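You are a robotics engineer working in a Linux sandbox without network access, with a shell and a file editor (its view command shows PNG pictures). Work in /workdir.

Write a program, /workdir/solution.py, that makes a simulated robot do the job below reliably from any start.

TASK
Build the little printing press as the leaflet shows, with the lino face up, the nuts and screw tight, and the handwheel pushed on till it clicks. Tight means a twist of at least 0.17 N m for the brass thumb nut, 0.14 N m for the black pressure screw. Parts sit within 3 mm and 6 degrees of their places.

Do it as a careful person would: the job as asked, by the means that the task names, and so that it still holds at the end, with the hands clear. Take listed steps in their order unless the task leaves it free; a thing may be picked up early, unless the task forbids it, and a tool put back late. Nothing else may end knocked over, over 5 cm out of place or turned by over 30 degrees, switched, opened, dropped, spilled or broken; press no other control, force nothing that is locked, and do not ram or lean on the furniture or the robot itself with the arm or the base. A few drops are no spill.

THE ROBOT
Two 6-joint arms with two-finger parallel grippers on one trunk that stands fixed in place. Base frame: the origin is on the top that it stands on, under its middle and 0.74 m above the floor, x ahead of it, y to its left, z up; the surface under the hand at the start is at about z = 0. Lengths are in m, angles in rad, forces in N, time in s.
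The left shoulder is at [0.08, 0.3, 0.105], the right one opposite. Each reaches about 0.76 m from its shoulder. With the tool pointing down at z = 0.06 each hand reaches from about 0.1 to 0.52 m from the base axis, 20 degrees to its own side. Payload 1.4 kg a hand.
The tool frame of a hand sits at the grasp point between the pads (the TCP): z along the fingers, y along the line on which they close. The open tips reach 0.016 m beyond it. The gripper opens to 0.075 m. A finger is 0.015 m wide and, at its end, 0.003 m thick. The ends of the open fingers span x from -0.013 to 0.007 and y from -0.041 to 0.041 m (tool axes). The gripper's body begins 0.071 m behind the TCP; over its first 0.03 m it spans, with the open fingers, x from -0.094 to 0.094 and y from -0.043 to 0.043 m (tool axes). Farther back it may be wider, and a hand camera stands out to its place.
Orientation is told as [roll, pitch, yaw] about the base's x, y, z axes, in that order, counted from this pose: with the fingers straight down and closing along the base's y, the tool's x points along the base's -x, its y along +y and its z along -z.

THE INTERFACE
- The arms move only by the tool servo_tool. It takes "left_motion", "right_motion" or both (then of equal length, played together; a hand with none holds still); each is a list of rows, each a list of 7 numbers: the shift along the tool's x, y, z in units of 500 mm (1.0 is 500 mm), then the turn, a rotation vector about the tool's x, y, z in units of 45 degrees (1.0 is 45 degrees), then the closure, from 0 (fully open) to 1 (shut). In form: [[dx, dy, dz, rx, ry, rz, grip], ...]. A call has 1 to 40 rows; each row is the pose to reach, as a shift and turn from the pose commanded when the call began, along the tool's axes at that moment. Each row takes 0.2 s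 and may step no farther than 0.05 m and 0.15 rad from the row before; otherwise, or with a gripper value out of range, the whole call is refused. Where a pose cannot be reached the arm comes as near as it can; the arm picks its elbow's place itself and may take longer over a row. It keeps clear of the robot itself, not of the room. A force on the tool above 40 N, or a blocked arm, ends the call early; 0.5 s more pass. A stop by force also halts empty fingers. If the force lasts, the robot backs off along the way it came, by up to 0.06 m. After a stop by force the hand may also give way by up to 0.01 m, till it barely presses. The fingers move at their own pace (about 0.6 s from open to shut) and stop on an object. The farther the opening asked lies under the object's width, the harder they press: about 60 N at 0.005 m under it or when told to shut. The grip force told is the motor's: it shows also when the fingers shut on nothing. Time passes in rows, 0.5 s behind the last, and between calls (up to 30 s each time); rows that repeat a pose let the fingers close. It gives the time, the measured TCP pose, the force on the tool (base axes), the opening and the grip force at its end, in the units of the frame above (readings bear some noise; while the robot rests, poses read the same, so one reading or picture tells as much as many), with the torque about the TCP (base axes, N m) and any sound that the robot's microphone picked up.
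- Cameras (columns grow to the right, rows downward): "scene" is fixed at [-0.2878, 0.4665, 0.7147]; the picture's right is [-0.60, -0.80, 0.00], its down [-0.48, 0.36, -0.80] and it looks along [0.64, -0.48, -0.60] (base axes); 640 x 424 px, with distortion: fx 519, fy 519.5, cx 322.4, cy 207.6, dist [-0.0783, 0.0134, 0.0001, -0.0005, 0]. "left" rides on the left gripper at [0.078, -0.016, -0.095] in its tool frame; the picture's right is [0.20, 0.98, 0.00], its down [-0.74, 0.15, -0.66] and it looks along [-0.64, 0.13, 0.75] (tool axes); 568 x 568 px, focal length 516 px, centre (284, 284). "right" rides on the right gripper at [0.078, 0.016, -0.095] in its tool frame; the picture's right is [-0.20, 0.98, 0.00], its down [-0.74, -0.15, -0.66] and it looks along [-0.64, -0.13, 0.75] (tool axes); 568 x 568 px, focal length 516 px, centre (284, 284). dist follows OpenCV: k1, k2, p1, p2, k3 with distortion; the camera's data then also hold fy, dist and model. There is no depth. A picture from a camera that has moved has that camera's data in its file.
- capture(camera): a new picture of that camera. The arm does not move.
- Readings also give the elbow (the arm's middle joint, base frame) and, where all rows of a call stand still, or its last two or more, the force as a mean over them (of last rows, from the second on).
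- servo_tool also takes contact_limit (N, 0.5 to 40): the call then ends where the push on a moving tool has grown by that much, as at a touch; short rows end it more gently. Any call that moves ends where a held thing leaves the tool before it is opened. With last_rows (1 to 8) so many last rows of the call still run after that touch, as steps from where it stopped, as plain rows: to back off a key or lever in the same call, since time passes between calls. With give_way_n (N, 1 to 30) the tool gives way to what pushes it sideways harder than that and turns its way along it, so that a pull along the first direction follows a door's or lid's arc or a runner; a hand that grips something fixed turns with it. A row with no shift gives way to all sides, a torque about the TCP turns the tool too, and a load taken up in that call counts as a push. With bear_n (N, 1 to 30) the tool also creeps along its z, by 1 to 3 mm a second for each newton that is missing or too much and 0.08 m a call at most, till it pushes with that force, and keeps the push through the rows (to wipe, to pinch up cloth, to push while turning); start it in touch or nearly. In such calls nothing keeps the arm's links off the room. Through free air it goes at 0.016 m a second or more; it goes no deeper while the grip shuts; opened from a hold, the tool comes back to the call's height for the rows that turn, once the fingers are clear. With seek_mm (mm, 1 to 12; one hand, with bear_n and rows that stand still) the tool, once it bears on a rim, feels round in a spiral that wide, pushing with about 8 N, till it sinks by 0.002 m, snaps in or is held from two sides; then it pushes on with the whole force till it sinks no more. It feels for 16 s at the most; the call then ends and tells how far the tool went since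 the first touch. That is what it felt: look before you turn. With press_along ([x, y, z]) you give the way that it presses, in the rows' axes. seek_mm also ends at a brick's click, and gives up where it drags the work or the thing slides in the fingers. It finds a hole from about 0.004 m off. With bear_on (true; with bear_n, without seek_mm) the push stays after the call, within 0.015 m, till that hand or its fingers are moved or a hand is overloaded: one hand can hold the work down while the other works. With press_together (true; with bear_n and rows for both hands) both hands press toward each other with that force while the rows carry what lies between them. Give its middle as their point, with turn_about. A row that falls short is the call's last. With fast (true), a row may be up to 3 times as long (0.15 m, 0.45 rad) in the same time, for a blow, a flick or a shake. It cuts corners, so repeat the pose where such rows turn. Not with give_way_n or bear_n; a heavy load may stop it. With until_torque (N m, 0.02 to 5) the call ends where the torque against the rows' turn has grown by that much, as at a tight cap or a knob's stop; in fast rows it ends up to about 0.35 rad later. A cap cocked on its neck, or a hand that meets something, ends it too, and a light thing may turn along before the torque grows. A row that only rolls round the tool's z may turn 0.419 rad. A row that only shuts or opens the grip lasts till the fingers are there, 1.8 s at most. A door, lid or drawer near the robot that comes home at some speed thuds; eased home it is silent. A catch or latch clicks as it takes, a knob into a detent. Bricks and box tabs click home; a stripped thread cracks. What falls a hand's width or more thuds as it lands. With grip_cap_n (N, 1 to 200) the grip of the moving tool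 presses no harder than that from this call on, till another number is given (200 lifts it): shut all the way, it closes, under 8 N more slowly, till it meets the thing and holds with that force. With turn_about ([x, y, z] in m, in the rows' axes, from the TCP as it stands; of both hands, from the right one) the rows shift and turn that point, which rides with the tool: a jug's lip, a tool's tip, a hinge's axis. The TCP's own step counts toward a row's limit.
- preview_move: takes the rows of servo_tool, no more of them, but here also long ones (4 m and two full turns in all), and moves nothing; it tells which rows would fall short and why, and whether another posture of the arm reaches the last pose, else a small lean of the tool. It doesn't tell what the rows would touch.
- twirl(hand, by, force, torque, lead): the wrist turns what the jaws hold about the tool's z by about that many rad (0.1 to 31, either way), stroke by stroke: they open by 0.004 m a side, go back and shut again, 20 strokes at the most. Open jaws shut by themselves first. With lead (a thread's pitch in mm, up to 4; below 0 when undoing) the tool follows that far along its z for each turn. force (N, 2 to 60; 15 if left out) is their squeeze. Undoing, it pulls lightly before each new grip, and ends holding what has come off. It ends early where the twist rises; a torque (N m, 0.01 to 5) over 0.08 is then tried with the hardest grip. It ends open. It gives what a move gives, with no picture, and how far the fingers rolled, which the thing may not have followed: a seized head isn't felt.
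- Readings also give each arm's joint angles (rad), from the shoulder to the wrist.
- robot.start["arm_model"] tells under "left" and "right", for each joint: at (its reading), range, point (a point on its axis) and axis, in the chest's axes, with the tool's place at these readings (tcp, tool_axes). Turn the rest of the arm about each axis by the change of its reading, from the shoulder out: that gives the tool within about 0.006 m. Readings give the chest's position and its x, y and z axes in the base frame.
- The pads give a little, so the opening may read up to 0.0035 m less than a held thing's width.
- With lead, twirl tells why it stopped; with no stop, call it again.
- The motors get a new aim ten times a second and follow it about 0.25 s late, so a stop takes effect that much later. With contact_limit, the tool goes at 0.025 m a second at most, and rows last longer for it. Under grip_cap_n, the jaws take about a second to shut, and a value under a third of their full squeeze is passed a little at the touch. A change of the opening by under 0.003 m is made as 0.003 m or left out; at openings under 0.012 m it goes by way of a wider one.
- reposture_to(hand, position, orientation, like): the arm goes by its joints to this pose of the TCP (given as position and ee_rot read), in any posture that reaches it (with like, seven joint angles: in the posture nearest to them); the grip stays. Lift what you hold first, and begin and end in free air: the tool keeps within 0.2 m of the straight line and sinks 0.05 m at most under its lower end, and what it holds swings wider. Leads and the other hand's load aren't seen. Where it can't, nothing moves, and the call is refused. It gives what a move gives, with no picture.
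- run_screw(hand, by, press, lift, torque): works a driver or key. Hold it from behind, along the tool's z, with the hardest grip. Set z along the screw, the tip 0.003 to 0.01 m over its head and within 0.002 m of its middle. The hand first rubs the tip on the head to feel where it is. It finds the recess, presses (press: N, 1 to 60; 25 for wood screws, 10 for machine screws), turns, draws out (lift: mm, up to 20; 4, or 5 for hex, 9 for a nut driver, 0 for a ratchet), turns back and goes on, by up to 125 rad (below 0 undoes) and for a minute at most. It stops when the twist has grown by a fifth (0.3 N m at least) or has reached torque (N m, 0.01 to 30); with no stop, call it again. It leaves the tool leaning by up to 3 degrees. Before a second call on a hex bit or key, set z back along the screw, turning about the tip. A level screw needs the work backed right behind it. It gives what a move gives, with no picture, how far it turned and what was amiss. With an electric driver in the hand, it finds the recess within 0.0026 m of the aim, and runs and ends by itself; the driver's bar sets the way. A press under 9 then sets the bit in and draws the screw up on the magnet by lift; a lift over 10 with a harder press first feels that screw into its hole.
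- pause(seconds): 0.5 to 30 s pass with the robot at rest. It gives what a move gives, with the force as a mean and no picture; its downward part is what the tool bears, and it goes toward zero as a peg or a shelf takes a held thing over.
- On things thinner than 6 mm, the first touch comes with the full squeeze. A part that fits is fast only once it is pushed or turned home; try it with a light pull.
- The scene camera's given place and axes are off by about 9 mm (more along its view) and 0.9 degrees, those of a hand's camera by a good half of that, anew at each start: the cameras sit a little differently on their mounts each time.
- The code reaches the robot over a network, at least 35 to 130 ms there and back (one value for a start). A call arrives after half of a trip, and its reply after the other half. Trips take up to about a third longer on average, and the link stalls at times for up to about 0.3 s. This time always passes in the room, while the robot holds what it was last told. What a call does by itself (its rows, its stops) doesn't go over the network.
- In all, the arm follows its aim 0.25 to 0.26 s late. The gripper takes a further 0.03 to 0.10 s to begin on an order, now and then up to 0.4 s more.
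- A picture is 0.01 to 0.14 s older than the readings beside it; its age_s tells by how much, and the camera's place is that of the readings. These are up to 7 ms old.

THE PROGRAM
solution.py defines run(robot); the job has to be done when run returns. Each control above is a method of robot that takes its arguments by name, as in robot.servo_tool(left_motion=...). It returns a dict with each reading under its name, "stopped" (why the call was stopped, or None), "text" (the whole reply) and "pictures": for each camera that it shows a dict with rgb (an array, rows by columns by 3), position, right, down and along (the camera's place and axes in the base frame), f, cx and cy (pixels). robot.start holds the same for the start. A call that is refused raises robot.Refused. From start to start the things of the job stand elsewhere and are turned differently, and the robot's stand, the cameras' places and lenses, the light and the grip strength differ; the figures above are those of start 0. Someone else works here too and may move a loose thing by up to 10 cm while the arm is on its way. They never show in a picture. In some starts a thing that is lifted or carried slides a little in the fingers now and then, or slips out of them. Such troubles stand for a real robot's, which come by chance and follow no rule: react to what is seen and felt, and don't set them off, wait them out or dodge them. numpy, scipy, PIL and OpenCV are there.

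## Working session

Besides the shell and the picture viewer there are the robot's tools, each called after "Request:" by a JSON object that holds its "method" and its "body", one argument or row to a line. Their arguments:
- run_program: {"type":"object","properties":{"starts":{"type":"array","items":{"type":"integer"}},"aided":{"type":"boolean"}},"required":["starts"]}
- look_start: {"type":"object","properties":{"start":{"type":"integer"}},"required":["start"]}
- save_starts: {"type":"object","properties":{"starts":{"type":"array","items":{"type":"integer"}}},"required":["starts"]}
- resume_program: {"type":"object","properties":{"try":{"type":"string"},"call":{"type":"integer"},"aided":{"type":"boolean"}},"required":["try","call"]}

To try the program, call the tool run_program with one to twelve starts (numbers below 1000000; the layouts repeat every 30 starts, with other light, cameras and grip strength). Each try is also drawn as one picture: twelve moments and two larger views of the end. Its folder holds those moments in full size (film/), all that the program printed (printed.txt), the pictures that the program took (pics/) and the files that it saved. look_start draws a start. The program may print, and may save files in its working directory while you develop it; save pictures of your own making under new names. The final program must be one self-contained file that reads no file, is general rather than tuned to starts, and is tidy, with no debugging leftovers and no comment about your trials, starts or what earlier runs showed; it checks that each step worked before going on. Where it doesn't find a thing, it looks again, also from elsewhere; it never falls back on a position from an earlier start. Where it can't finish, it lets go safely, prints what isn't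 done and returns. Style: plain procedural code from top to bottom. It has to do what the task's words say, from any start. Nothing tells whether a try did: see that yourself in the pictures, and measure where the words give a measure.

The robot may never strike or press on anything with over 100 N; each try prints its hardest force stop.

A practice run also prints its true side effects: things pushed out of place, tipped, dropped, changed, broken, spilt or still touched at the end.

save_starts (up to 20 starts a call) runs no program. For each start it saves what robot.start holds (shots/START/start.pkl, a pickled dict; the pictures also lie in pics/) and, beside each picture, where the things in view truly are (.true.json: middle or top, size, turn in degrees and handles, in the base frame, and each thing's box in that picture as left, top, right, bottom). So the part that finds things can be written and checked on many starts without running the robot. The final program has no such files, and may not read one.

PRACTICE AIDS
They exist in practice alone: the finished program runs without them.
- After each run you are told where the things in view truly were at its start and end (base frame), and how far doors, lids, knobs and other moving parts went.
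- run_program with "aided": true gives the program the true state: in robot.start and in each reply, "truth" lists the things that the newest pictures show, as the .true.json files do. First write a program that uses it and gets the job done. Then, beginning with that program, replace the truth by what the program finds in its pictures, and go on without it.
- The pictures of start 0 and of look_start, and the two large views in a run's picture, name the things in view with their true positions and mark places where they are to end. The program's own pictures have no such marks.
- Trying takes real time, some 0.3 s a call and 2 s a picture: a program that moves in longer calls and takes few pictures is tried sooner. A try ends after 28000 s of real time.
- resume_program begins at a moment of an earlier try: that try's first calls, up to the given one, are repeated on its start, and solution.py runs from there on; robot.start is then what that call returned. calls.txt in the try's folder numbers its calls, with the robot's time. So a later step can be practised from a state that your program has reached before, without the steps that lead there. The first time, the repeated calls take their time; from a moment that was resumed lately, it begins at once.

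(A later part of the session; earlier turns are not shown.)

```bash
cd /workdir; cat src/i_handling.py src/j_screwing.py src/j_wheel.py src/k_job.py src/z_run.py
```

```text
# ---------------------------------------------------------------- taking and putting down

IN_HAND = np.array([2, 0.5, 2, 1, 4, 1])
ON_FRAME = (1, 1, 0.3, 0.2, 0.2, 0.7)


def raised(pose, height, way=Z):
    return moved(height * way) @ pose


def tool_of(arm):
    return tool_at(arm, arm.joints)


def withdraw(arm, height, way=Z):
    """Draws the hand straight back, as far as the arm allows."""
    lifts = np.array([raised(tool_of(arm), lift, way) for lift in np.linspace(0, max(height, MM), 12)])
    fine = np.isfinite(strain(arm, joints_for(arm, lifts), 0))
    follow(arm, line_to(arm, lifts[max(np.append(fine, False).argmin() - 1, 0)]))


def stray(part, pose):
    """How far a part's corners lie from where they would at a pose, or at any that looks the same."""
    corners = part.shape.cloud
    return length(apply_all(pose @ part.kind.twins, corners) - apply(part.pose, corners)).max(1).min()


def nearest_twin(kind, pose, like):
    """The pose that looks the same as pose and is turned most like another."""
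    twins = pose @ kind.twins
    twin = twins[np.sum(twins[:, :3, :3] * like[:3, :3], axis=(1, 2)).argmax()]
    if kind.round:
        old, new = like[:3, :3] @ kind.axis, twin[:3, :3] @ kind.axis
        twin[:3, :3] = (rigid(unit(np.cross(old, new)) * angle_between(old, new)) @ like)[:3, :3]
    return twin


def refit(view, part, spread):
    """Fits a part anew near its known pose. Tells whether it shows there."""
    known = part.pose
    score, share = best_fit(view, part, [known], spread)
    seen = score > 0.66 and share > 0.25 and tint_score(view, part, scenery()) > 0.4
    part.pose = nearest_twin(part.kind, part.pose, known) if seen else known
    return seen


def hand_tie(view, part, spread):
    return tie(view, invert(view.arm.eye), part, part.grasp, spread)


def fit_held(view, slack=1):
    """Finds how the part sits in the fingers of the hand that took a picture. Gives the fit's score."""
    part, fits = view.arm.held, []
    tool = view.pose @ invert(view.arm.eye)
    strays = world.chance.normal(size=(40, 6)) * IN_HAND * slack * np.repeat([MM, PI / 180], 3)
    poses = np.array([tool @ untwist(step) @ invert(part.grasp) for step in strays])
    for part.pose in [tool @ invert(part.grasp)] + [pose for _, pose in slide(view, part.shape, poses, 4, 1)[:3]]:
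        adjust([part], [(view, part)], [hand_tie(view, part, IN_HAND * slack)], scenery(), np.geomspace(5, 1, 8))
        fits.append((fit_score(view, part, scenery())[0], part.pose))
        if fits[-1][0] > 0.85:
            break
    score, pose = max(fits, key=lambda fit: fit[0])
    part.pose = nearest_twin(part.kind, pose, tool @ invert(part.grasp))
    part.grasp = invert(part.pose) @ tool
    return score


def pick(arm, part, grasp):
    """Takes a part. The hand's camera leads the fingers round it."""
    park(other(arm))
    set_fingers(arm, grasp.opening * MM)
    way = way_out(part.pose @ grasp.pose)
    world.failures.append(part.pose @ grasp.pose)
    travel(arm, joints_for(arm, raised(part.pose @ grasp.pose, HOVER, way)))
    try:
        for height, spread in ((HOVER / 2, (10, 10, 5, 4, 4, 6)), (0, (2, 2, 2, 2, 2, 2))):
            known = part.pose
            if not refit(snap(arm), part, spread) or stray(part, known) > 0.02:
                raise Trouble("the %s is not where it was seen" % part.kind.name)
            short = glide(arm, raised(part.pose @ grasp.pose, height, way), height > 0) @ way
        if short > 4 * MM:
            raise Trouble("the fingers do not get round the %s" % part.kind.name)
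        part.grasp, part.width = invert(part.pose) @ tool_of(arm), grasp.width
        set_fingers(arm, 0)
        if abs(arm.opening / MM + 1 - grasp.width) > 3:
            set_fingers(arm, grasp.opening * MM)
            raise Trouble("the fingers did not close well on the %s" % part.kind.name)
        part.grasp[:3, 3] -= part.grasp[:3, 1] * ((part.grasp[:3, 3] - grasp.pose[:3, 3]) @ part.grasp[:3, 1])
        arm.held, part.state = part, "held"
    finally:
        withdraw(arm, HOVER, Z if arm.held else way)
    fit_held(snap(arm))
    world.failures.pop()


def let_go(arm, state):
    relax(arm)
    part, arm.held = arm.held, None
    part.state = state
    set_fingers(arm, min(part.width + 7, 75) * MM)


def held_grasp(part):
    return Record(poses=part.grasp[None], widths=[part.width], openings=[part.width])


def put_down(arm, poses):
    """Puts the held part on the board, in the first of these poses that the hand has room for."""
    part = arm.held
    maps = maps_around(part, 2, 8)
    for drop, pose in itertools.product((4 * MM, 25 * MM), poses):
        costs, _ = grasp_costs(arm, part.kind, held_grasp(part), pose, maps, [HOVER * Z, drop * Z], drop, True)
        if np.isfinite(costs).any():
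            tool = pose @ part.kind.twins[costs.argmin()] @ part.grasp
            park(other(arm))
            travel(arm, joints_for(arm, raised(tool, HOVER)))
            advance(arm, raised(tool, -6 * MM))
            let_go(arm, "loose")
            return withdraw(arm, HOVER)
    raise Trouble("there is no place to put the %s down" % part.kind.name)


# ---------------------------------------------------------------- setting parts in

def landmarks(view):
    """The frame, and those of its parts that show in a view."""
    return [world.frame] + [part for part in world.parts if part.state == "fitted" and share_in_sight(view, part) > 0.3]


def register(view):
    """Corrects a view's pose, and with it the arm's, by the press in it. Tells whether the press shows."""
    known, marks, fits = view.pose, landmarks(view), []
    belief = tie(ORIGIN, known, view, HERE, (4, 4, 4, 1, 1, 1))
    for shift in likely_shifts(view, marks, scenery(), 0.009) + [np.zeros(3)]:
        view.pose = moved(-shift) @ known
        adjust([view], [(view, mark) for mark in marks], [belief], scenery(), np.geomspace(5, 1, 8))
        scores, shares = np.transpose([fit_score(view, mark, scenery()) for mark in marks])
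        fits.append((np.average(scores, weights=shares * [len(mark.shape.edges) for mark in marks] + 1e-6), view.pose))
        if fits[-1][0] > 0.78:
            break
    score, pose = max(fits, key=lambda fit: fit[0])
    view.pose = pose if score > 0.64 else known
    view.score = score
    if score > 0.72 and min(length(sighting[0] - view.joints) for sighting in view.arm.sightings) > 0.15:
        note_sighting(view)
    move_view(view, view.pose)
    return score > 0.64


def move_view(view, pose):
    arm = view.arm
    view.pose, arm.offset = pose, pose @ invert(camera_at(arm, view.joints)) @ arm.offset
    if arm.held:
        arm.held.pose = tool_of(arm) @ invert(arm.held.grasp)


def watch(arm, path):
    """Brings the other hand's camera to where it sees the held part from the side, clear of the arm's path."""
    part, watcher = arm.held, other(arm)
    swept = balls(arm, path).reshape(-1, 3)
    own = unit(camera_at(arm, arm.joints)[:3, 3] - middle_of(part))

    def dislike(joints, ways):
        room = ball_gap(balls(watcher, joints), RADII, swept, np.tile(RADII, len(path)))
        return np.where(room > 0.015, 4 * (ways @ own) ** 2 + 4 * (ways[:, 2] - 0.4) ** 2, np.inf)

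    set_fingers(watcher, FULL_OPENING)
    return look_at(watcher, part, 0.19 + part.shape.radius / 2, 0.37, dislike)


def measure(arm, views, base):
    """Finds the held part and its base in the frame, from the hand's own picture and the other's."""
    part = arm.held
    views = [view for view in views if register(view) or view.arm is arm]
    fit_held(views[0])
    ties = [tie(ORIGIN, view.pose, view, HERE, (1, 1, 1, 0.3, 0.3, 0.3)) for view in views] + [hand_tie(views[0], part, IN_HAND)]
    bases = [base] * (base is not world.frame)
    ties += [anchor(base, ON_FRAME) for base in bases]
    adjust([part] + views + bases, list(itertools.product(views, [part, world.frame] + bases)), ties, scenery(), np.geomspace(5, 1, 8))
    tool = views[0].pose @ invert(arm.eye)
    part.grasp = invert(nearest_twin(part.kind, part.pose, tool @ invert(part.grasp))) @ tool
    for view in views:
        move_view(view, view.pose)


def line_up(arm, step, entry, gate, tolerance):
    """Brings the held part to a gate before its place, till both cameras see it in line."""
    part, watcher = arm.held, other(arm)
    for attempt in range(6):
        glide(arm, raised(base_pose(step) @ entry, gate, way_of(step)) @ part.grasp)
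        if shows(watcher, part):
            side = snap(watcher)
        else:
            side = watch(arm, line_to(arm, base_pose(step) @ entry @ part.grasp, 0.03))
        measure(arm, [snap(arm), side], base_of(step))
        misses = apply(part.pose, part.shape.cloud) - apply(base_pose(step) @ entry, part.shape.cloud)
        if length(np.cross(misses, way_of(step))).max() < tolerance * (1 + 0.2 * attempt):
            return
    raise Trouble("the %s cannot be lined up" % part.kind.name)


def set_in(arm, step):
    """Carries the held part to its place, sets it in and lets go."""
    part, way = arm.held, way_of(step)
    costs, stops = seat_costs(arm, part.kind, held_grasp(part), step, maps_around(part, 1, 4))
    if not np.isfinite(costs.min()):
        raise Trouble("the %s does not sit well in the fingers" % part.kind.name)
    entry, stop = step.entry @ part.kind.twins[costs.argmin()], stops.ravel()[costs.argmin()] - MM

    def tool_out(height):
        return raised(base_pose(step) @ entry, height, way) @ part.grasp

    def still_out():
        return (tool_of(arm) - tool_out(0))[:3, 3] @ way

    park(other(arm))
    travel(arm, joints_for(arm, tool_out(step.gates[0] + 0.005)))
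    try:
        line_up(arm, step, entry, step.gates[0], 3 * MM)
        for attempt in range(6):
            line_up(arm, step, entry, step.gates[-1], MM)
            aside = moved(np.cross(world.chance.normal(size=3), way) * 0.25 * MM * attempt)
            if step.name == "handwheel":
                if push_on(arm, aside @ tool_out(0), -way):
                    return let_go(arm, "set")
                continue
            if glide(arm, aside @ tool_out(max(step.gates[-1] - 0.012, stop)), False) @ way < 2.5 * MM:
                if still_out() < stop + 3 * MM or advance(arm, tool_out(stop)) < 5 * MM:
                    glide(arm, tool_out(stop), False)
            if still_out() < step.guided:
                return let_go(arm, "set")
        world.failures.append(tool_out(0))
        raise Trouble("the %s does not go in" % part.kind.name)
    finally:
        withdraw(arm, step.gates[0] + 0.005 - still_out(), way)


def shows(arm, thing):
    view = foreseen(arm, arm.joints)
    return length(view.pose[:3, 3] - middle_of(thing)) < 0.4 and share_in_sight(view, thing) > 0.35


def offset_from(part, place):
    """The shift of a part's middle from a place, and the way that its top leans, both in the axes of the place."""
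    relative = invert(nearest_twin(part.kind, place, part.pose)) @ part.pose
    turn = place[:3, :3].T @ nearest_twin(part.kind, place, part.pose)[:3, :3]
    return turn @ (apply(relative, part.shape.centre) - part.shape.centre), turn @ twist(relative)[3:]


def is_at(part, place):
    shift, turn = offset_from(part, place)
    return length(shift) < 2.2 * MM and abs(shift[2]) < 1.5 * MM and length(turn) < np.radians(4)


def check_place(part, step, place):
    """Looks at a part and its base, and once more from elsewhere if the part seems off. Tells whether it is at a place."""
    bases = without([base_of(step)], [world.frame])
    guesses = [base_pose(step) @ place, nearest_twin(part.kind, part.pose, base_pose(step) @ place)]
    part.pose, tried, views = guesses[0], [np.zeros(3)], []
    for attempt, arm in enumerate(sorted(world.arms, key=lambda arm: (not shows(arm, part), -arm.opening)) * 2):
        before = part.pose
        if attempt == 0 and shows(arm, part):
            view = snap(arm)
        else:
            park(other(arm))
            set_fingers(arm, FULL_OPENING)
            view = look_at(arm, part, 0.19 + part.shape.radius / 2, 0.33, lambda joints, ways: 2 * (ways @ np.array(tried).T).max(1))
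        tried.append(unit(view.pose[:3, 3] - middle_of(part)))
        score, share = best_fit(view, part, guesses, (2, 2, 4, 2, 2, 2)) if register(view) else (0, 0)
        if score < 0.7 or share < 0.25:
            part.pose = before
            continue
        views.append(view)
        beliefs = [anchor(part, [0.5] * 6, nearest_twin(part.kind, guesses[0], part.pose))] + [anchor(base, ON_FRAME) for base in bases]
        adjust([part] + bases, list(itertools.product(views, [part] + bases)), beliefs, scenery(), (5, 4, 3, 2, 1.5, 1, 1))
        part.pose = nearest_twin(part.kind, part.pose, guesses[0])
        if is_at(part, base_pose(step) @ place) or len(views) > 1:
            break
    if not views:
        forget(part)
        raise Trouble("the %s is not seen in its place" % part.kind.name)
    return is_at(part, base_pose(step) @ place)


def poking_pose(part, point, way, distance):
    """An arm and a pose in which its shut fingertips touch a point of a part, with room to push on."""
    before, after = (widened(height_map(obstacles(apart)), 1) for apart in (None, part))
    tips = fingers_shape(0).corners[fingers_shape(0).corners[:, 2] > 0.015]
    yaw, pitch, roll = world.chance.uniform(-1, 1, (3, 4000)) * [[PI], [1.2], [0.6]]
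    tools = spin(2, yaw) @ spin(1, pitch) @ spin(0, roll) @ TOOL_DOWN
    ends = apply_all(tools, tips - tips.mean(0))
    tools[:, :3, 3] = point - tools[:, :3, :3] @ tips.mean(0) - way * (ends @ way).max(1)[:, None]
    arms = [arm for arm in world.arms if not arm.held]
    costs = np.array([reach_costs(arm, tools, [HOVER * Z - 0.006 * way, distance * way]) for arm in arms]) - 2 * tools[:, :3, 2] @ way
    for a, k in zip(*np.unravel_index(np.argsort(costs, axis=None)[:np.isfinite(costs).sum()], costs.shape)):
        points = apply(tools[k], hand_points(arms[a].side, 0, 0))
        if min(headroom(before, points - 0.006 * way), headroom(after, points + distance * way)) > 1.5 * MM:
            return arms[a], tools[k]
    raise Trouble("the fingertips do not get at the %s" % part.kind.name)


def bring_tips(arm, tool, way):
    """Brings the shut fingertips to just before a pose in which they touch something."""
    park(other(arm))
    set_fingers(arm, 0)
    travel(arm, joints_for(arm, raised(tool, HOVER * Z - 0.006 * way, 1)))
    for height in (HOVER / 3, 0):
        register(snap(arm))
        glide(arm, raised(tool, height * Z - 0.006 * way, 1))
    register(snap(arm))


def push_home(part, step):
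    """Pushes a part that stands off its place along one axis. A flat one is slid toward its lower side."""
    seat = base_pose(step) @ step.seat
    part.pose = nearest_twin(part.kind, part.pose, seat)
    shift, turn = offset_from(part, seat)
    if step.name in ("bed", "lino"):
        shift = (shift + 0.03 * np.cross(Z, turn)) * (X + Y)
    back = np.sign(shift) * (np.abs(shift) == np.abs(shift).max())
    way = -seat[:3, :3] @ back
    face = part.shape.centre + back * (part.shape.high - part.shape.centre)
    path = apply(seat, face) - apply(part.pose, face)
    distance = max(path @ way, 0) + (1.2 * MM if step.name == "lino" else 0.2 * MM)
    arm, tool = poking_pose(part, apply(part.pose, face) + (path - way * (path @ way)) / 3, way, distance)
    bring_tips(arm, tool, way)
    glide(arm, raised(tool, distance, way), False)
    withdraw(arm, 0.012, -way)
    withdraw(arm, HOVER + 0.03)
    part.pose = moved(distance * way) @ part.pose


# ---------------------------------------------------------------- screwing down
# The wrist cannot hold the hand upright over the press, so the hand leans and swings round the part's axis.

TIP_CORNERS = fingers_shape(0).corners[fingers_shape(0).corners[:, 2] > 0.015]
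KNURLS = {"nut": (22, 5.5), "screw": (30, 35)}
SWING = np.radians(7.5)


def turning_pose(part, step):
    """The arm, its pose on the part's base point and the angle for the longest easy stroke."""
    width, height = KNURLS[step.name]
    heights, best = widened(height_map(obstacles(part)), 4), (np.inf,)
    seat = base_pose(step)[:3, :3] @ step.seat[:3, 3] + base_pose(step)[:3, 3]
    for arm, lean in itertools.product(world.arms, np.radians(np.arange(-60, 61, 5))):
        tool = rigid(lean * Y) @ TOOL_DOWN
        ends = apply(tool, TIP_CORNERS) * (X + Z)
        tools = spin(2, -SWING * np.arange(48)) @ moved(height * MM * Z - ends[ends[:, 2].argmin()]) @ tool
        costs = reach_costs(arm, moved(seat) @ tools, [0 * Z, (part.pose[2, 3] - seat[2] + 0.012) * Z])
        fine = np.isfinite(costs)
        costs[fine] += 99 * (headroom(heights, apply_all(moved(seat) @ tools[fine], hand_points(arm.side, width, width + 24))) < 3 * MM)
        worst = np.maximum.accumulate([np.roll(costs, -k) for k in range(21)])[4:] + 40 / np.arange(4, 21)[:, None] + abs(lean)
        count, first = np.unravel_index(worst.argmin(), worst.shape)
        best = min(best, (worst.min(), arm, tools[first], (count + 4) * SWING), key=lambda choice: choice[0])
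    if best[0] > 50:
        raise Trouble("the hands have no room to turn the %s" % step.name)
    return best[1:]


def swung(tool, point, angles, shift):
    """A pose turned clockwise about the upright through a point, and shifted in step with the turn."""
    return [moved(shift * (k + 1) / len(angles)) @ turned_about(point, -angle * Z) @ tool for k, angle in enumerate(angles)]


def screw_down(part, step):
    """Turns a part down its thread stroke by stroke: lightly till it resists, then slowly and firmly till it is tight."""
    arm, grasp, span = turning_pose(part, step)
    width = KNURLS[step.name][0]
    park(other(arm))
    set_fingers(arm, (width + 24) * MM)
    travel(arm, joints_for(arm, moved(part.pose[:3, 3] + 0.012 * Z) @ grasp))
    drift, stops, turned = np.zeros(3), 0, 0
    try:
        while turned < 12 * 2 * PI:
            if not refit(snap(arm), part, (3, 3, 3, 0.3, 0.3, 0.3) if turned == 0 else (0.5, 0.5, 1, 0.3, 0.3, 0.3)) and turned == 0:
                raise Trouble("the %s is not seen between the fingers" % step.name)
            point = part.pose[:3, 3]
            glide(arm, moved(point) @ grasp)
            set_fingers(arm, 0, 40 if stops else 18)
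            if abs(arm.opening / MM + 1 - width) > 3:
                raise Trouble("the fingers did not close well on the %s" % step.name)
            start, droop = tool_of(arm), arm.droop
            angles = np.linspace(0, span / 2, 25)[1:] if stops else np.linspace(0, span, int(span / 0.11) + 2)[1:]
            path = swung(start, point, angles, drift * angles[-1] / span - 2 * MM * Z)
            follow(arm, postures_for(arm, path), until_torque=1.5 * step.twist if stops else 0.14)
            stopped, angle = "torque" in (world.reading["stopped"] or ""), -twist(tool_of(arm) @ invert(start))[5]
            log('stroke',stops,stopped,'%.2f'%angle,'h %.1f'%((point-(base_pose(step)@step.seat)[:3,3])[2]*1000),(tool_of(arm) - turned_about(point, -angle * Z) @ start)[:3, 3]*1000,*ft(arm))
            if angle > 0.8 * span:
                drift = (drift + (tool_of(arm) - turned_about(point, -angle * Z) @ start)[:3, 3] * (X + Y)) / 2
            arm.droop = droop
            relax(arm)
            set_fingers(arm, (width + 24) * MM)
            stops, turned = (stops + 1 if stops < 2 or angle < 0.4 else 2) * stopped, turned + max(angle, 0.3)
            if stops == 3:
                return True
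            follow(arm, postures_for(arm, swung(raised(start, 4 * MM), point, np.arange(max(angle, 0.1), 0, -0.11), 0 * Z)))
    finally:
        set_fingers(arm, (width + 24) * MM)
        withdraw(arm, 0.04)
    return False


# ---------------------------------------------------------------- pushing the handwheel on

STIFFNESS = np.array([80, 80, 80, 10, 10, 4])


def bear(arm, tools, point, force):
    """Goes through poses with the commands so far ahead that the hand pushes on one of its points with a force."""
    places = apply_all(tool_at(arm, arm.joints + 1e-4 * np.eye(7)[:, :6]), point[None])[:, 0]
    aims = postures_for(arm, tools) + arm.droop + (places[:6] - places[6]) / 1e-4 @ force / STIFFNESS
    send(arm, spaced(arm, arm.aim, aims[0], 0.004, 0.03) + list(aims[1:]))


def steady_press(way):
    """Bears down on the bridge with the free hand's fingertips, leaning against a push. Gives that hand's arm."""
    way = unit(-Z - 0.42 * way)
    arm, tool = poking_pose(fitted("bridge"), apply(world.frame.pose, np.array([4, 42, 131.9]) * MM), way, 0)
    bring_tips(arm, tool, way)
    bear(arm, [tool] * 3, TIP_CORNERS.mean(0), 4 * way)
    bear(arm, [tool_of(arm)] * 3, TIP_CORNERS.mean(0), 27 * way)
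    return arm


def push_on(arm, tool, way):
    """Feels the held handwheel onto its shaft and pushes ever harder till it clicks. Tells whether it did."""
    hub = invert(arm.held.grasp)[:3, 3]

    def out():
        return (tool - tool_of(arm))[:3, 3] @ way

    def push(force):
        bear(arm, [raised(tool, -out(), way)] * 3, hub, force * way)

    world.clicked = False
    glide(arm, raised(tool, -0.011, way), False)
    turns = np.linspace(0, 2 * PI, 17)[:, None]
    circle = np.cos(turns) * np.cross(way, Z) + np.sin(turns) * Z
    for radius in (0, 2, 3, 4, 5, 6, 7, 8):
        bear(arm, [moved(shift) @ tool for shift in radius * MM * circle - min(out(), 0.01) * way], hub, 4 * way)
        if out() < 6 * MM:
            break
    else:
        push(0)
        return False
    push(3)
    helper = steady_press(way)
    try:
        for force in range(6, 34, 3):
            push(force)
            if world.clicked:
                break
        push(0)
    finally:
        relax(helper)
        withdraw(helper, HOVER)
    return world.clicked


# ---------------------------------------------------------------- the job

def empty_hands():
    for arm in world.arms:
        if arm.held:
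            put_down(arm, table_poses(arm.held))


def settle(part, step):
    """Brings a part that was set in all the way home."""
    tight = not step.twist
    for attempt in range(6):
        if check_place(part, step, step.seat if attempt else step.entry) and tight and (attempt or step.direct):
            part.state, part.step = "fitted", step
            return
        shift, turn = offset_from(part, base_pose(step) @ step.seat)
        if length(turn) > 0.3 or length(shift[:2]) > (4 * MM if step.twist else 25 * MM):
            break
        if step.twist:
            tight = screw_down(part, step)
        else:
            push_home(part, step)
    part.state, part.credit = "loose", 2
    raise Trouble("the %s does not sit in its place" % step.name)


def fit_part(step):
    """Does one step of the leaflet."""
    part = None
    for attempt in range(12):
        try:
            empty_hands()
            if not part or part.state != "set":
                part = find(world.kinds[step.name])
                arm, grasp, downs = plan(part, step, 2.5 + attempt)
                pick(arm, part, grasp)
                if downs:
                    put_down(arm, downs)
                    continue
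                set_in(arm, step)
            settle(part, step)
            return map_ground()
        except Trouble as trouble:
            print(trouble)
    raise Trouble("the %s could not be fitted" % step.name)

def begin(robot):
    world.robot, world.kinds, world.chance = robot, make_kinds(), np.random.default_rng(0)
    world.arms = [make_arm(robot.start, name) for name in ("left", "right")]
    world.fixtures, world.parts, world.failures, world.mistakes, world.margin = [], [], [], [], 0.035
    take(robot.start)
    for arm in world.arms:
        arm.aim, arm.sample = arm.joints, make_view(robot.start["pictures"][arm.name], HERE)
        find_fingers(arm, [arm.sample])
    find_frame()
    for arm in world.arms:
        calibrate(arm)
    world.margin, world.unseen, world.looker = 0.012, promise(CELLS), None
    map_ground()
```

```bash
cd /workdir; cat dev/spy.py dev/x4.py dev/r.py dev/mk.py; ls dev; cat dev/p9.py dev/why.py; cat dev/ed.py
```

```text
import pickle as _pk,time as _tm,traceback as _tb,os as _os,glob as _gl
np.set_printoptions(precision=1,suppress=True,linewidth=200)
class Spy:
    def __init__(s,robot): s.r=robot;s.start=robot.start;s.Refused=robot.Refused;s.log=[];s.truth=None;s.n=0;s.t=0
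    def __getattr__(s,name):
        def call(**kw):
            assert _tm.time()-_T0<LIMIT,'time is up'
            r=getattr(s.r,name)(**kw);s.n+=1;s.truth=r.get('truth',s.truth);s.t=r.get('time',s.t)
            if r.get('stopped'): log('STOPPED',r['stopped'])
            if name!='capture' and any(w in r.get('text','') for w in ('heard',)): log('SOUND',[l for l in r['text'].split('\n') if any(w in l for w in ('sound','click','thud','crack','heard'))])
            s.log.append((name,kw,{k:v for k,v in r.items() if k!='pictures'}));return r
        return call
LIMIT=5000;_T0=_tm.time();_L=open('log.txt','w');_last=[None]
def log(*a): _print('%d'%getattr(getattr(world,'robot',None),'n',0),*a,file=_L,flush=True)
_print=print
def print(*a): log('PRINT',*a)
def ft(arm): return 'F',np.array(world.reading[arm.name+'_wrist_force']),'T',np.array(world.reading[arm.name+'_wrist_torque'])*100,'w %.1f g %.0f'%(arm.opening*1000,world.reading[arm.name+'_grasp_force'])
def mm(T): return np.r_[twist(T)[:3]*1000,np.degrees(twist(T)[3:])]
def rel(p): return mm(invert(world.frame.pose)@p)
def state():
    return dict(n=world.robot.n,frame=world.frame.pose,unseen=world.unseen,margin=world.margin,failures=world.failures,
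      arms=[{k:v for k,v in vars(a).items() if k not in('held','sample')}|dict(held=next((i for i,p in enumerate(world.parts) if p is a.held),None),sample=Record(f=a.sample.f,size=a.sample.size,centre=a.sample.centre)) for a in world.arms],
      parts=[{k:v for k,v in vars(p).items() if k not in('kind','shape')}|dict(kind=p.kind.name) for p in world.parts])
def checkpoint(name): _pk.dump(state(),open('ck_%s.pkl'%name,'wb'));log('checkpoint',name,'sim %.0f real %.0f'%(world.robot.t,_tm.time()-_T0))
def restore(robot,d):
    global _T0;_T0=_tm.time()
    if isinstance(d,str): d=_pk.load(open(_gl.glob(d)[0],'rb'))
    world.robot,world.kinds,world.chance=robot,make_kinds(),np.random.default_rng(0);robot.n=d['n']
    world.frame=make_thing(frame_shape(),d['frame'],None);world.fixtures=[world.frame,make_thing(board_shape(),d['frame']),make_thing(surroundings_shape(),d['frame'])]
    world.unseen,world.margin,world.failures,world.looker=d['unseen'],d['margin'],d['failures'],None;world.mistakes=[]
    world.parts=[Record(**p|dict(kind=world.kinds[p['kind']],shape=world.kinds[p['kind']].shape)) for p in d['parts']]
    world.arms=[Record(**a|dict(held=None if a['held'] is None else world.parts[a['held']])) for a in d['arms']]
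    for p in world.parts:
        if p.state=='fitted': p.step=min((s for s in STEPS if s.name==p.kind.name),key=lambda s:length((world.frame.pose@s.seat-p.pose)[:3,3]))
    map_ground()
_o=dict(globals())
def snap(arm):
    v=_o['snap'](arm);v.n=world.robot.n;_os.makedirs('v',exist_ok=True);cv2.imwrite('v/%04d.png'%v.n,v.rgb.astype(np.uint8)[...,::-1])
    if hasattr(world,'unseen'): _pk.dump(state()|dict(arm=arm.name,white=v.white,truth=world.robot.truth),open('v/%04d.pkl'%v.n,'wb'))
    return v
def draw(view,things,tag=''):
    im=(255*(view.rgb/255.)**0.6).astype(np.uint8);U=[edge_pixels(view,invert(view.pose)@t.pose,seen_edges(view,t,scenery()))[1] for t in things]
    u=project(view,apply(invert(view.pose)@things[0].pose,things[0].shape.cloud));c=(u.min(0)+u.max(0))/2;r=min(284,(u.max(0)-u.min(0)).max()*0.7+40);c=(c.clip(r,568-r)-r).astype(int);r=int(2*r)
    im=cv2.resize(im[c[1]:c[1]+r,c[0]:c[0]+r],(400,400),interpolation=cv2.INTER_CUBIC if r<400 else cv2.INTER_AREA)
    for k,uv in enumerate(U):
        for u in uv: cv2.circle(im,tuple((((u-c+0.5)*400/r-0.5)*16).astype(int)),12,[(255,0,255),(0,255,255),(255,255,0)][k%3],-1,cv2.LINE_AA,4)
    im=np.ascontiguousarray(im[::-1,::-1]);cv2.putText(im,'%d%s %s'%(view.n,view.arm.name[0],tag),(3,16),0,0.55,(255,255,0),2);_os.makedirs('o',exist_ok=True);cv2.imwrite('o/%04d.jpg'%view.n,im[...,::-1])
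def hook(name,after):
    if name not in _o: return
    def f(*a,**k):
        r=_o[name](*a,**k);after(r,*a,**k);return r
    globals()[name]=f
sc=lambda v,p:'%.2f/%.2f/%.2f'%(*fit_score(v,p,scenery()),tint_score(v,p,scenery()))
hook('refit',lambda r,v,p,s:(log('refit',r,sc(v,p),rel(p.pose)),draw(v,[p],'refit')))
hook('examine',lambda r,v,p:(log('examine',p.kind.name,'%.2f'%p.credit,sc(v,p),rel(p.pose)),draw(v,[p],'examine')))
hook('fit_held',lambda r,v,*a:(_last[0] is not None and abs(_last[0].n-v.n)<2 or log('held %.2f'%r,mm(v.arm.held.grasp)),draw(v,[v.arm.held],'held')))
hook('register',lambda r,v:(_last.__setitem__(0,v),r or (log('register failed %.2f'%v.score,sc(v,world.frame)),draw(v,[world.frame],'register'))))
def _m(r,arm,views,base):
    p=arm.held;log('measure',*[sc(v,p)[:9]+':'+sc(v,world.frame)[:4] for v in views],rel(p.pose),'grasp',mm(p.grasp)[:3])
    for v in views: draw(v,[p,world.frame]+[base]*(base is not world.frame),'measure')
hook('measure',_m)
hook('plan',lambda r,p,s,t:log('plan',p.kind.name,r[0].name,'cost %.1f'%r[1].cost,'w',r[1].width,mm(r[1].pose),len(r[2])))
hook('advance',lambda r,arm,*a:log('advance short %.1f'%(r*1000),'F',np.array(world.reading[arm.name+'_wrist_force'])))
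hook('glide',lambda r,arm,tool,free=True:log('  glide' if free else '  press',r*1000,*([] if free else ['F',np.array(world.reading[arm.name+'_wrist_force'])])))
hook('poking_pose',lambda r,p,*a:log('poke',r[0].name,a[-1]*1000,rel(r[1])[:3],r[1][:3,2]))
hook('set_fingers',lambda r,arm,o,*k:o==0 and not k and log('fingers %.0f -> %.1f'%(o*1000,arm.opening*1000)))
hook('turning_pose',lambda r,*a:log('turning',r[0].name,'lean %.0f span %.0f'%(np.degrees(np.arccos(-r[1][2,2])),np.degrees(r[2]))))
hook('check_place',lambda r,p,s,pl:(log('seat',p.kind.name,r,sc(_last[0],p),rel(p.pose),rel(base_pose(s))[:3] if s.base else ''),draw(_last[0],[p,world.frame],'seat')))
def saved(f):
    def run(robot):
        spy=Spy(robot);t0=_tm.time();c0=_tm.process_time()
        try: f(spy)
        except Exception: _print(_tb.format_exc()[-500:]);log(_tb.format_exc())
        _print('real %.0f s cpu %.0f s calls %d'%(_tm.time()-t0,_tm.process_time()-c0,spy.n))
        if type(robot).__name__!='Fake': _pk.dump(spy.log,open('calls.pkl','wb'))
    return run
def strip(name,k):
    part=[p for p in world.parts if p.kind.name==name and p.state=='fitted'][k];step=part.step
    arm,grasp,span=turning_pose(part,step);width=KNURLS[name][0];park(other(arm));set_fingers(arm,(width+24)*MM)
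    travel(arm,joints_for(arm,moved(part.pose[:3,3]+0.012*Z)@grasp));refit(snap(arm),part,(3,3,3,.3,.3,.3));point=part.pose[:3,3];glide(arm,moved(point)@grasp);set_fingers(arm,0,40)
    start=tool_of(arm)
    for i in range(30):
        follow(arm,postures_for(arm,swung(start,point,[0.025*(i+1)*(1+i/30)],0*Z)))
        t=min((t for t in world.robot.truth if name in t['name']),key=lambda t:length(t['centre']-point));f=[t['yaw'] for t in world.robot.truth if 'frame' in t['name']]
        log('strip %.3f %.3f'%(0.025*(i+1)*(1+i/30),-twist(tool_of(arm)@invert(start))[5]),t['yaw'],f,*ft(arm))
        if 'crack' in world.reading['text']: break
    relax(arm);set_fingers(arm,(width+24)*MM);withdraw(arm,0.04)
def steps(first):
    for k,step in list(enumerate(STEPS))[first:STOP]:
        try: fit_part(step)
        except Trouble as t:
            print(t)
            if step.name!='lino' and k<10: break
        checkpoint('s%d'%k)
def explore(robot):
    if RESUME:
        restore(robot,RESUME[0]);return steps(RESUME[1])
    begin(robot);checkpoint('cal');survey();checkpoint('survey')
    for p in world.parts: log(p.kind.name,'%.2f'%p.credit,(middle_of(p)-world.frame.pose[:3,3])*1000)
    steps(0)
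STOP=14;RESUME=None
run=saved(explore)
RESUME=('/workdir/runs/023_start7/ck_s12.pkl',13);LIMIT=2000
import sys,glob
src=''.join(open(f).read() for f in sorted(glob.glob('/workdir/src/*.py')))
for f in sys.argv[1:]: src+='\n\n'+open('/workdir/dev/'+f).read()
open('/workdir/solution.py','w').write(src)
b1.py
b2.py
ba.pkl
ba.py
ba2.pkl
ba3.pkl
c1.py
c2.py
c3.py
c4.py
cl.py
dv.py
ed.py
f1.py
f2.py
f3.py
f4.py
f5.py
f6.py
fake.py
fp.pkl
fp2.pkl
g1.py
g2.py
g3.py
gp.pkl
gp2.pkl
h1.py
h2.py
k2.py
kin.py
lay.py
lg
lib0.py
m1.py
m2.py
m3.py
mk.py
models0.py
mont.py
ov.py
p1.py
p10.py
p11.py
p2.py
p3.py
p4.py
p5.py
p9.py
pm.py
poses9.pkl
r.py
rec.py
refus.py
seed.pkl
spy.py
st.py
stop10.py
stop3.py
sv.py
t1.pkl
t1.py
t2.py
t3.py
t3_0.pkl
t3_1.pkl
t4.py
t5.py
tr.py
v9.pkl
views9.pkl
vis0.py
why.py
x1.py
x2.py
x3.py
x4.py
x6.py
from fake import *
G=build();globals().update(G);K=make_kinds();FR=make_kind('frame',frame_shape(),'green',[Z],[]);SUR=surroundings_shape()
for s in map(int,sys.argv[1].split(',')):
    st=pickle.load(open(f'/workdir/shots/{s}/start.pkl','rb'));world.arms=[make_arm(st,h) for h in('left','right')];take(st);F,P=true_things(s);t0=time.time();world.failures=[];G["doubt"]=lambda p:0
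    world.frame=make_thing(FR.shape,F,FR);world.fixtures=[world.frame,make_thing(BOARD,F),make_thing(SUR,F)];world.parts=[make_thing(K[p.kind.name].shape,p.pose,K[p.kind.name]) for p in P];o=[]
    for step in STEPS:
        k=K[step.name];p=[p for p in world.parts if p.kind is k and p.state=='loose'][0];w=''
        for it in range(5):
            try: arm,g,downs=plan(p,step,2.5+it)
            except Trouble: w+='NONE';break
            w+=arm.name[0].upper()
            if downs: p.pose=downs[0];continue
            one=Record(poses=g.pose[None],widths=[g.width],openings=[g.opening]);c,d=seat_costs(arm,k,one,step,maps_around(p,1,4));t=c[:,0].argmin();T=step.entry@k.twins[t]@g.pose
            w+='%.0f/%.0f/%.0f'%(g.cost,np.degrees(np.arccos(-T[2,2])),d[t,0]*1000)+'!'*int(g.width<12)
            if len(sys.argv)>2: print(k.name,w,'tcp',T[:3,3]*1000,'z',T[:3,2].round(2),'x',T[:3,0].round(2),g.width)
            break
        p.state='fitted';p.step=step;p.pose=F@step.seat;o.append(w)
    print(s,(F[:2,3]*100).round(),*o,'%.0fs'%(time.time()-t0),flush=True)
from fake import *
G=build();globals().update(G);K=make_kinds();FR=make_kind('frame',frame_shape(),'green',[Z],[]);SUR=surroundings_shape()
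for s in map(int,sys.argv[1].split(',')):
    st=pickle.load(open(f'/workdir/shots/{s}/start.pkl','rb'));world.arms=[make_arm(st,h) for h in('left','right')];take(st);F,P=true_things(s);world.failures=[]
    world.frame=make_thing(FR.shape,F,FR);world.fixtures=[world.frame,make_thing(BOARD,F),make_thing(SUR,F)];world.parts=[make_thing(K[p.kind.name].shape,p.pose,K[p.kind.name]) for p in P]
    for step in STEPS:
        k=K[step.name];p=[p for p in world.parts if p.kind is k and p.state=='loose'][0]
        if k.name==sys.argv[2]:
            gr=grasps_of(k);near,far=maps_around(p,2,8,True),maps_around(p,2,4);o=[]
            for arm in world.arms:
                c,d=grasp_costs(arm,k,gr,p.pose,near,[HOVER*Z,0*Z],1);ok=np.isfinite(c)
                c2,d2=grasp_costs(arm,k,gr,base_pose(step)@step.seat,far,[way_of(step)*(step.gates[0]+.005),0*Z],1,True);ok2=np.isfinite(c2)
                sc=seat_costs(arm,k,gr,step,far)[0].min(0);sg=np.isfinite(sc)
                tb=np.isfinite(table_costs(arm,k,gr,table_poses(p)))
                o.append('%s pick reach %d stop %.1f n %d | seat reach %d stop %.1f n %d table %d'%(arm.name[0],ok.sum(),d[ok].min(initial=1)*1000,(ok&(d<=.003)).sum(),ok2.sum(),d2[ok2].min(initial=1)*1000,sg.sum(),tb[:,sg].sum()))
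                if len(sys.argv)>3:
                    for g in np.nonzero(sg)[0]: print('    ',arm.name,gr.poses[g][:3,3]*1000,gr.poses[g][:3,2].round(2),gr.poses[g][:3,0].round(2),gr.widths[g],'%.1f'%sc[g],tb[:,g].sum())
            print(s,(middle_of(p)*1000).round(),*o,sep='  ',flush=True)
        p.state='fitted';p.step=step;p.pose=F@step.seat
def sub(f,a,b,every=False):
    f='/workdir/'+f;s=open(f).read();assert a in s,(f,a);open(f,'w').write(s.replace(a,b) if every else s.replace(a,b,1))
def cut(f,a,b,new=''):
    f='/workdir/'+f;s=open(f).read();i=s.index(a);j=s.index(b,i+1) if b else len(s);open(f,'w').write(s[:i]+new+s[j:])
A,B,C,CS,D,E,F,G,H,I,J,Z=['src/'+n+'.py' for n in 'a_geometry b_shapes c_vision c_with_search d_arms e_motion f_looking g_finding h_planning i_handling j_screwing z_run'.split()]
```

```bash
cd /workdir; cat dev/fake.py dev/st.py dev/lg dev/cl.py dev/ov.py; ls start0 start0/pics; ls runs
```

```text
# kinematic stand-in for the simulator, with a plain renderer
from dv import *
from lay import layout
NAMES={'bronze fork bearing':'bearing','black pressure block':'block','steel roller':'steel roller','black rubber roller':'rubber roller','press bed':'bed','lino block':'lino','steel yoke':'yoke','green bridge plate':'bridge','brass thumb nut':'nut','black pressure screw':'screw','red handwheel':'handwheel'}
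G=build('a','b','c','d');globals().update(G)
KINDS=make_kinds();KINDS['frame']=make_kind('frame',frame_shape(),'green',[Z],[]);BOARD=board_shape()
def truth_pose(t):
    k=KINDS[NAMES[t['name']]];y=np.radians(t['yaw']);R=rigid(Z*(y+PI/2));n=k.name
    if n in('steel roller','rubber roller','handwheel'): R=np.eye(4)
    elif t['tilt']>3: R=R@rigid(X*np.radians(t['tilt']))
    if n=='bearing' and t['tilt']>60 and t['centre'][2]>0.0175-0.006*(t['centre'][0]<0.16): R=rigid(Z*y)@rigid(Y*PI/2)
    P=moved(t['centre'])@R@moved(-k.shape.centre)
    return k,P
def true_things(s):
    F,T=layout(s);F=moved([F[0],F[1],0.006]);P=[]
    for t in T:
        if t['name'] in NAMES:
            k,pose=truth_pose(t)
            if not any(p.kind is k and length(p.pose[:3,3]-pose[:3,3])<0.005 for p in P): P.append(Record(kind=k,shape=k.shape,pose=pose))
    for n,at in dict(block=(.12,.07,0),lino=(-.2,.15,-.006),screw=(.1,.25,0),bearing=(-.2,.08,-.006),bridge=(.085,-.1,0),nut=(.05,-.34,0)).items():
        k=KINDS[n]
        if sum(p.kind is k for p in P)<1+(n in('block','bearing','nut')): P.append(Record(kind=k,shape=k.shape,pose=F@moved(at)@resting(k.shape,k.ups[0])))
    k=KINDS['rubber roller']
    if not any(p.kind is k for p in P): P.append(Record(kind=k,shape=k.shape,pose=F@moved((-.03,-.195,.02))))
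    return F,P
COL=dict(green=(20,70,45),steel=(150,145,135),bronze=(130,80,35),brass=(170,140,50),black=(18,18,20),red=(150,25,20),wood=(190,155,105),print=(150,140,125),grey=(105,105,102))
def render(cam,things,f=516.4):
    uv=np.stack(np.meshgrid(np.arange(568.),np.arange(568.)),-1);D=np.dstack([(uv-283.5)/f,np.ones((568,568))]).astype(np.float32)
    W=D@cam[:3,:3].T;zb=np.where(W[...,2]<-1e-3,-cam[2,3]/np.minimum(W[...,2],-1e-3),9);im=np.zeros((568,568,3))+(175,140,95)
    for t in things:
        rel=invert(cam)@t.pose;back=invert(rel);ends=list(t.shape.first)+[None]
        for i,sol in enumerate(t.shape.solids):
            p=apply(rel,sol)
            if p[:,2].max()<0.01: continue
            u=p[:,:2]/np.maximum(p[:,2:],0.005)*f+283.5;a=np.floor(u.min(0)).clip(0,568).astype(int);b=np.ceil(u.max(0)+1).clip(0,568).astype(int)
            if (b<=a).any(): continue
            sl=np.s_[a[1]:b[1],a[0]:b[0]];pl=t.shape.planes[ends[i]:ends[i+1]].astype(np.float32);n=pl[:,:3]@back[:3,:3].astype(np.float32)
            s=D[sl]@n.T;s[np.abs(s)<1e-9]=1e-9;m=-(pl[:,:3]@back[:3,3]+pl[:,3]).astype(np.float32)/s;e=np.where(s<0,m,0);k=e.argmax(2);e=e.max(2);hit=(e<np.where(s>0,m,9).min(2))&(e<zb[sl])&(e>0.005)
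            tint=t.shape.tint[np.abs((t.shape.skin[:,:3]@pl[:,:3].T+pl[:,3]).max(1)).argmin()]
            sh=0.7+0.42*(pl[:,:3]@t.pose[:3,:3].T)@unit(np.array([-.5,.35,.8]));zb[sl][hit]=e[hit];im[sl][hit]=sh[k[hit],None]*COL[tint]
    return (cv2.GaussianBlur(im,(0,0),0.8)+np.random.normal(0,1.5,im.shape)).clip(0,255).astype(np.uint8)
class Fake:
    fake=True
    class Refused(Exception): pass
    def __init__(s,n,blind=False):
        rng=s.rng=np.random.default_rng(n);st=pickle.load(open(f'/workdir/shots/{n%30}/start.pkl','rb'));s.A={};s.blind=blind;s.rows=0;s.calls=-2;s.pics=0;s.warned=set()
        F,s.parts=true_things(n);s.fix=[Record(shape=KINDS['frame'].shape,pose=F,kind=KINDS['frame']),Record(shape=BOARD,pose=F,kind=Record(name='board'))];s.F=F;s.seats=[]
        for h in('left','right'):
            a=s.A[h]=make_arm(st,h);a.joints=solve(a,read_pose(st,h));a.cmd=links(a,a.joints+rng.normal(0,.003,6))[-1];a.opening=0.075
            a.errors=rng.normal(size=18)*([.03]*6+[.03]*6+[.003,.003,.005]+[.004]*3);a.eye=a.lens@untwist(a.errors[12:]);a.force=np.zeros(3)
        s.start={**st,**s.read(),'pictures':{h:s.capture(h)['pictures'][h] for h in s.A}}
    def read(s,text='',stopped=None):
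        r=dict(text=text,stopped=stopped)
        for h,a in s.A.items():
            P=links(a,a.joints)[-1];L=P@TOOL_DOWN
            r.update({h+'_position':P[:3,3].round(4),h+'_ee_rot':np.round([np.arctan2(L[2,1],L[2,2]),-np.arcsin(L[2,0]),np.arctan2(L[1,0],L[0,0])],3),h+'_gripper_width':a.opening,h+'_wrist_force':a.force,h+'_wrist_torque':np.zeros(3),h+'_grasp_force':0})
        return r
    def capture(s,camera):
        a=s.A[camera];s.pics+=1;s.calls+=1;C=links(a,a.joints)[-1]@a.lens
        hands=[Record(shape=fingers_shape(round(b.opening*1000)) if b is a else hand_shape(b.side,5*round(b.opening*200)),pose=tool_at(b,b.joints)) for b in s.A.values()]
        s.last=render(camera_at(a,a.joints),s.fix+s.parts+hands)
        return dict(pictures={camera:dict(rgb=s.last,position=C[:3,3],right=C[:3,0],down=C[:3,1],along=C[:3,2],f=516.4,cx=284.,cy=284.)})
    def pause(s,seconds): return s.read()
    def watch(s,a):
        T=tool_at(a,a.joints)
        for t in s.fix+s.parts:
            if t is a.held: continue
            for nm,sh,P in [('hand',hand_shape(a.side,5*int(np.ceil(a.opening*200))),T)]+([(a.held.kind.name,a.held.shape,a.held.pose)] if a.held else []):
                g=gap(t.shape,t.pose,sh,P,0.001)
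                if g<-0.002 and (nm,t.kind.name) not in s.warned: s.warned.add((nm,t.kind.name));print('  !! %d %s %s hits %s by %.1f'%(s.calls,a.name,nm,t.kind.name,-g*1000))
    def fingers(s,a,want):
        T=tool_at(a,a.joints)
        if a.held and want>a.opening+0.001:
            p,a.held=a.held,None;a.opening=want
            for kind,seat in s.seats:
                if kind==p.kind.name:
                    for tw in p.kind.twins:
                        d=invert(s.F@seat)@p.pose@tw;e=apply(d,p.shape.centre)-p.shape.centre;ax=Y if kind=='handwheel' else Z
                        if length(np.cross(e,ax))<0.003+0.003*(kind=='lino') and abs(e@ax)<0.06 and (angle_between(d[:3,:3]@p.kind.axis,p.kind.axis) if p.kind.round else length(twist(d)[3:]))<0.16: p.pose=s.F@seat;return
            up=max([u for v in p.kind.ups for u in(v,-v)],key=lambda u:(p.pose[:3,:3]@u)[2]) if not p.kind.round else min([p.kind.axis,-p.kind.axis,unit(p.pose[2,:3]-p.kind.axis*(p.pose[2,:3]@p.kind.axis))],key=lambda u:-(p.pose[:3,:3]@u)[2])
            c=apply(p.pose,p.shape.centre);w=p.pose[:3,:3]@up;p.pose=turned_about(c,unit(np.cross(w,Z))*angle_between(w,Z))@p.pose
            l=c-s.F[:3,3];dz=(0.006 if -.17<l[0]<.13 and abs(l[1])<.38 else 0)-apply(p.pose,p.shape.corners)[:,2].min();p.pose=moved(dz*Z)@p.pose;print('  (put %s down, drop %.0f)'%(p.kind.name,-dz*1000));return
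        if a.held: return
        if want<a.opening:
            for p in s.parts:
                q=apply(invert(T)@p.pose,np.vstack([p.shape.hull_points,p.shape.skin[:,:3]]));q=q[(q[:,0]<0.008)&(q[:,0]>-0.006-0.9*(0.016-q[:,2]))&(q[:,2]<0.016)&(q[:,2]>-0.035)&(abs(q[:,1])<a.opening/2+0.001)]
                if len(q) and np.ptp(q[:,1])>want:
                    a.opening=np.ptp(q[:,1]);a.held=p;p.grasp=moved(-Y*(q[:,1].max()+q[:,1].min())/2)@invert(T)@p.pose;p.pose=T@p.grasp;return
        a.opening=want
    def servo_tool(s,left_motion=None,right_motion=None,**kw):
        a=s.A['left' if left_motion else 'right'];rows=np.array(left_motion or right_motion);assert 0<len(rows)<=40 and np.isfinite(rows).all();s.rows+=len(rows);s.calls+=1
        P=[a.cmd]+[a.cmd@untwist(r[:6]*([.5]*3+[PI/4]*3)) for r in rows];text=''
        for u,v in zip(P,P[1:]):
            d=twist(invert(u)@v)
            if length(d[:3])>0.05 or length(d[3:])>0.15: raise s.Refused('step %s'%d)
        for k,(r,T) in enumerate(zip(rows,P[1:])):
            q=solve(a,T)
            if not ((q>a.limits[:,0]-[0,0,.4,0,.3,0])&(q<a.limits[:,1]+[0,0,0,0,.3,0])).all(): print('  !! out of reach',q);text='out of reach';break
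            a.cmd=T;pl=np.array([4.2,9,8,8,6,6])*1e-3;a.joints=(q+0.3*(a.joints.clip(q-pl,q+pl)-q) if (np.abs(q-a.joints)<5*pl).all() else a.joints.clip(q-pl,q+pl))+s.rng.normal(0,0.0004,6)
            if a.held:
                a.held.pose=tool_at(a,a.joints)@a.held.grasp
                for kind,seat in s.seats:
                    ax=-Y if kind=='handwheel' else Z;e=apply(a.held.pose,a.held.shape.centre)-apply(s.F@seat,a.held.shape.centre)
                    if kind==a.held.kind.name and length(np.cross(e,ax))<0.004 and -0.05<e@ax<0:
                        a.joints=solve(a,moved(-ax*(e@ax))@T);a.held.pose=tool_at(a,a.joints)@a.held.grasp
            s.fingers(a,0.075*(1-r[6]))
            if k%2==0: s.watch(a)
        return s.read(text)
if __name__=='__main__':
    import subprocess
    src=''.join(open(f).read() for f in sorted(glob.glob('/workdir/src/*.py')))+''.join('\n\n'+open('/workdir/dev/'+f).read() for f in sys.argv[2:])
    open('/tmp/sol.py','w').write(src)
    for n in sys.argv[1].split(','):
        g={'__name__':'sol'};exec(compile(src,'/tmp/sol.py','exec'),g);r=Fake(int(n));r.seats=[(t.name,t.entry) for t in g['STEPS']];print('== start',n);g['run'](r);print('rows',r.rows,'pictures',r.pics)
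# offline: load the program with a saved state.  from st import *; v=state_at(dir,n)
import sys,os; sys.path.insert(0,'/workdir/dev')
from dv import *
import glob as _g
_src=''.join(open(f).read() for f in sorted(_g.glob('/workdir/src/*.py')))
open('/tmp/built.py','w').write(_src);exec(compile(_src,'/tmp/built.py','exec'),globals())
def rundir(d): return d if '/' in d else _g.glob('/workdir/runs/%s*'%d.replace(':','_start'))[0]
def load_state(d):
    world.kinds,world.chance=getattr(world,'kinds',None) or make_kinds(),np.random.default_rng(0)
    if not hasattr(world,'_sh'): world._sh=frame_shape(),board_shape(),surroundings_shape()
    world.fixtures=[make_thing(s,d['frame']) for s in world._sh];world.frame=world.fixtures[0]
    world.unseen,world.margin,world.failures,world.looker=d['unseen'],d['margin'],d['failures'],None;world.mistakes=[]
    world.parts=[Record(**p|dict(kind=world.kinds[p['kind']],shape=world.kinds[p['kind']].shape)) for p in d['parts']]
    world.arms=[Record(**a|dict(held=None if a['held'] is None else world.parts[a['held']])) for a in d['arms']]
    map_ground()
def state_at(run,n):
    r=rundir(run);d=pickle.load(open(f'{r}/v/{n:04d}.pkl','rb'));load_state(d);arm=[a for a in world.arms if a.name==d['arm']][0]
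    rgb=cv2.imread(f'{r}/v/{n:04d}.png')[...,::-1]
    v=add_screens(make_view(dict(rgb=rgb,f=arm.sample.f,cx=arm.sample.centre[0]+.5,cy=arm.sample.centre[1]+.5),camera_at(arm,arm.joints)),arm,arm.joints)
    v.arm,v.joints,v.white,v.truth,v.n=arm,arm.joints,d['white'],d['truth'],n;return v
def mm(T): return np.r_[twist(T)[:3]*1000,np.degrees(twist(T)[3:])].round(1)
def rel(p): return mm(invert(world.frame.pose)@p)
#!/bin/bash
# lg RUN:START lo hi [pattern]
d=$(ls -d /workdir/runs/${1/:/_start} | head -1)
awk -v a=${2:-0} -v b=${3:-99999} '$1+0>=a && $1+0<=b' $d/log.txt | grep -aE "${4:-.}" | sed -E 's/ +/ /g; s/\[ /[/g; s/ \]/]/g; s/([0-9])\.([] ])/\1\2/g' | cut -c1-${W:-150}
# python cl.py RUN:START lo hi   raw calls
import sys,pickle,glob,numpy as np
np.set_printoptions(precision=1,suppress=True,linewidth=200)
L=pickle.load(open(glob.glob('/workdir/runs/%s*/calls.pkl'%sys.argv[1].replace(':','_start'))[0],'rb'));off=int(sys.argv[5]) if len(sys.argv)>5 else 0
for i in range(int(sys.argv[2]),int(sys.argv[3])+1):
    name,kw,r=L[i-1-off]
    if name=='capture': continue
    h='left' if 'left_motion' in kw else 'right';rows=kw.get(h+'_motion',[])
    print(i,h[0],len(rows),'t%.0f'%r['time'],np.array(r[h+'_position'])*1000,'w %.1f g %.0f'%(r[h+'_gripper_width']*1000,r[h+'_grasp_force']),'F',np.array(r[h+'_wrist_force']),r['stopped'] or '',*([r['text'][:int(sys.argv[4])]] if len(sys.argv)>4 and int(sys.argv[4]) else []))
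# python ov.py DIR lo hi [cols size]  montage of overlays
import sys,glob,cv2,os; from mont import mont
d=sys.argv[1];d=d if '/' in d else glob.glob('/workdir/runs/%s*'%d.replace(':','_start'))[0]
fs=[f for f in sorted(glob.glob(d+'/o/*.jpg')) if any(int(r.split('-')[0])<=int(f[-8:-4])<=int(r.split('-')[-1]) for r in sys.argv[2].split(','))]
s=int(sys.argv[4]) if len(sys.argv)>4 else 400
mont([cv2.resize(cv2.imread(f),(s,s),interpolation=cv2.INTER_AREA)[...,::-1] for f in fs],min(len(fs),int(sys.argv[3]) if len(sys.argv)>3 else 3));print(len(fs))
start0:
pics

start0/pics:
000_left.json
000_left.png
000_right.json
000_right.png
000_scene.json
000_scene.png
002_start1
004_start2
005_start2
006_start2
007_start6
008_start2
008_start6
009_start1
009_start13
009_start25
009_start8
010_start3
011_start25
012_start19
013_start2
014_start2
015_start3
016_start20
016_start3
017_start12
017_start17
017_start21
017_start28
018_start12
018_start17
018_start21
018_start28
019_start24
020_start17
020_start2
020_start24
020_start7
021_start0
021_start16
021_start17
021_start24
021_start29
021_start3
021_start7
021_start8
022_start7
023_start7
024_start7
025_start7
026_start7
```

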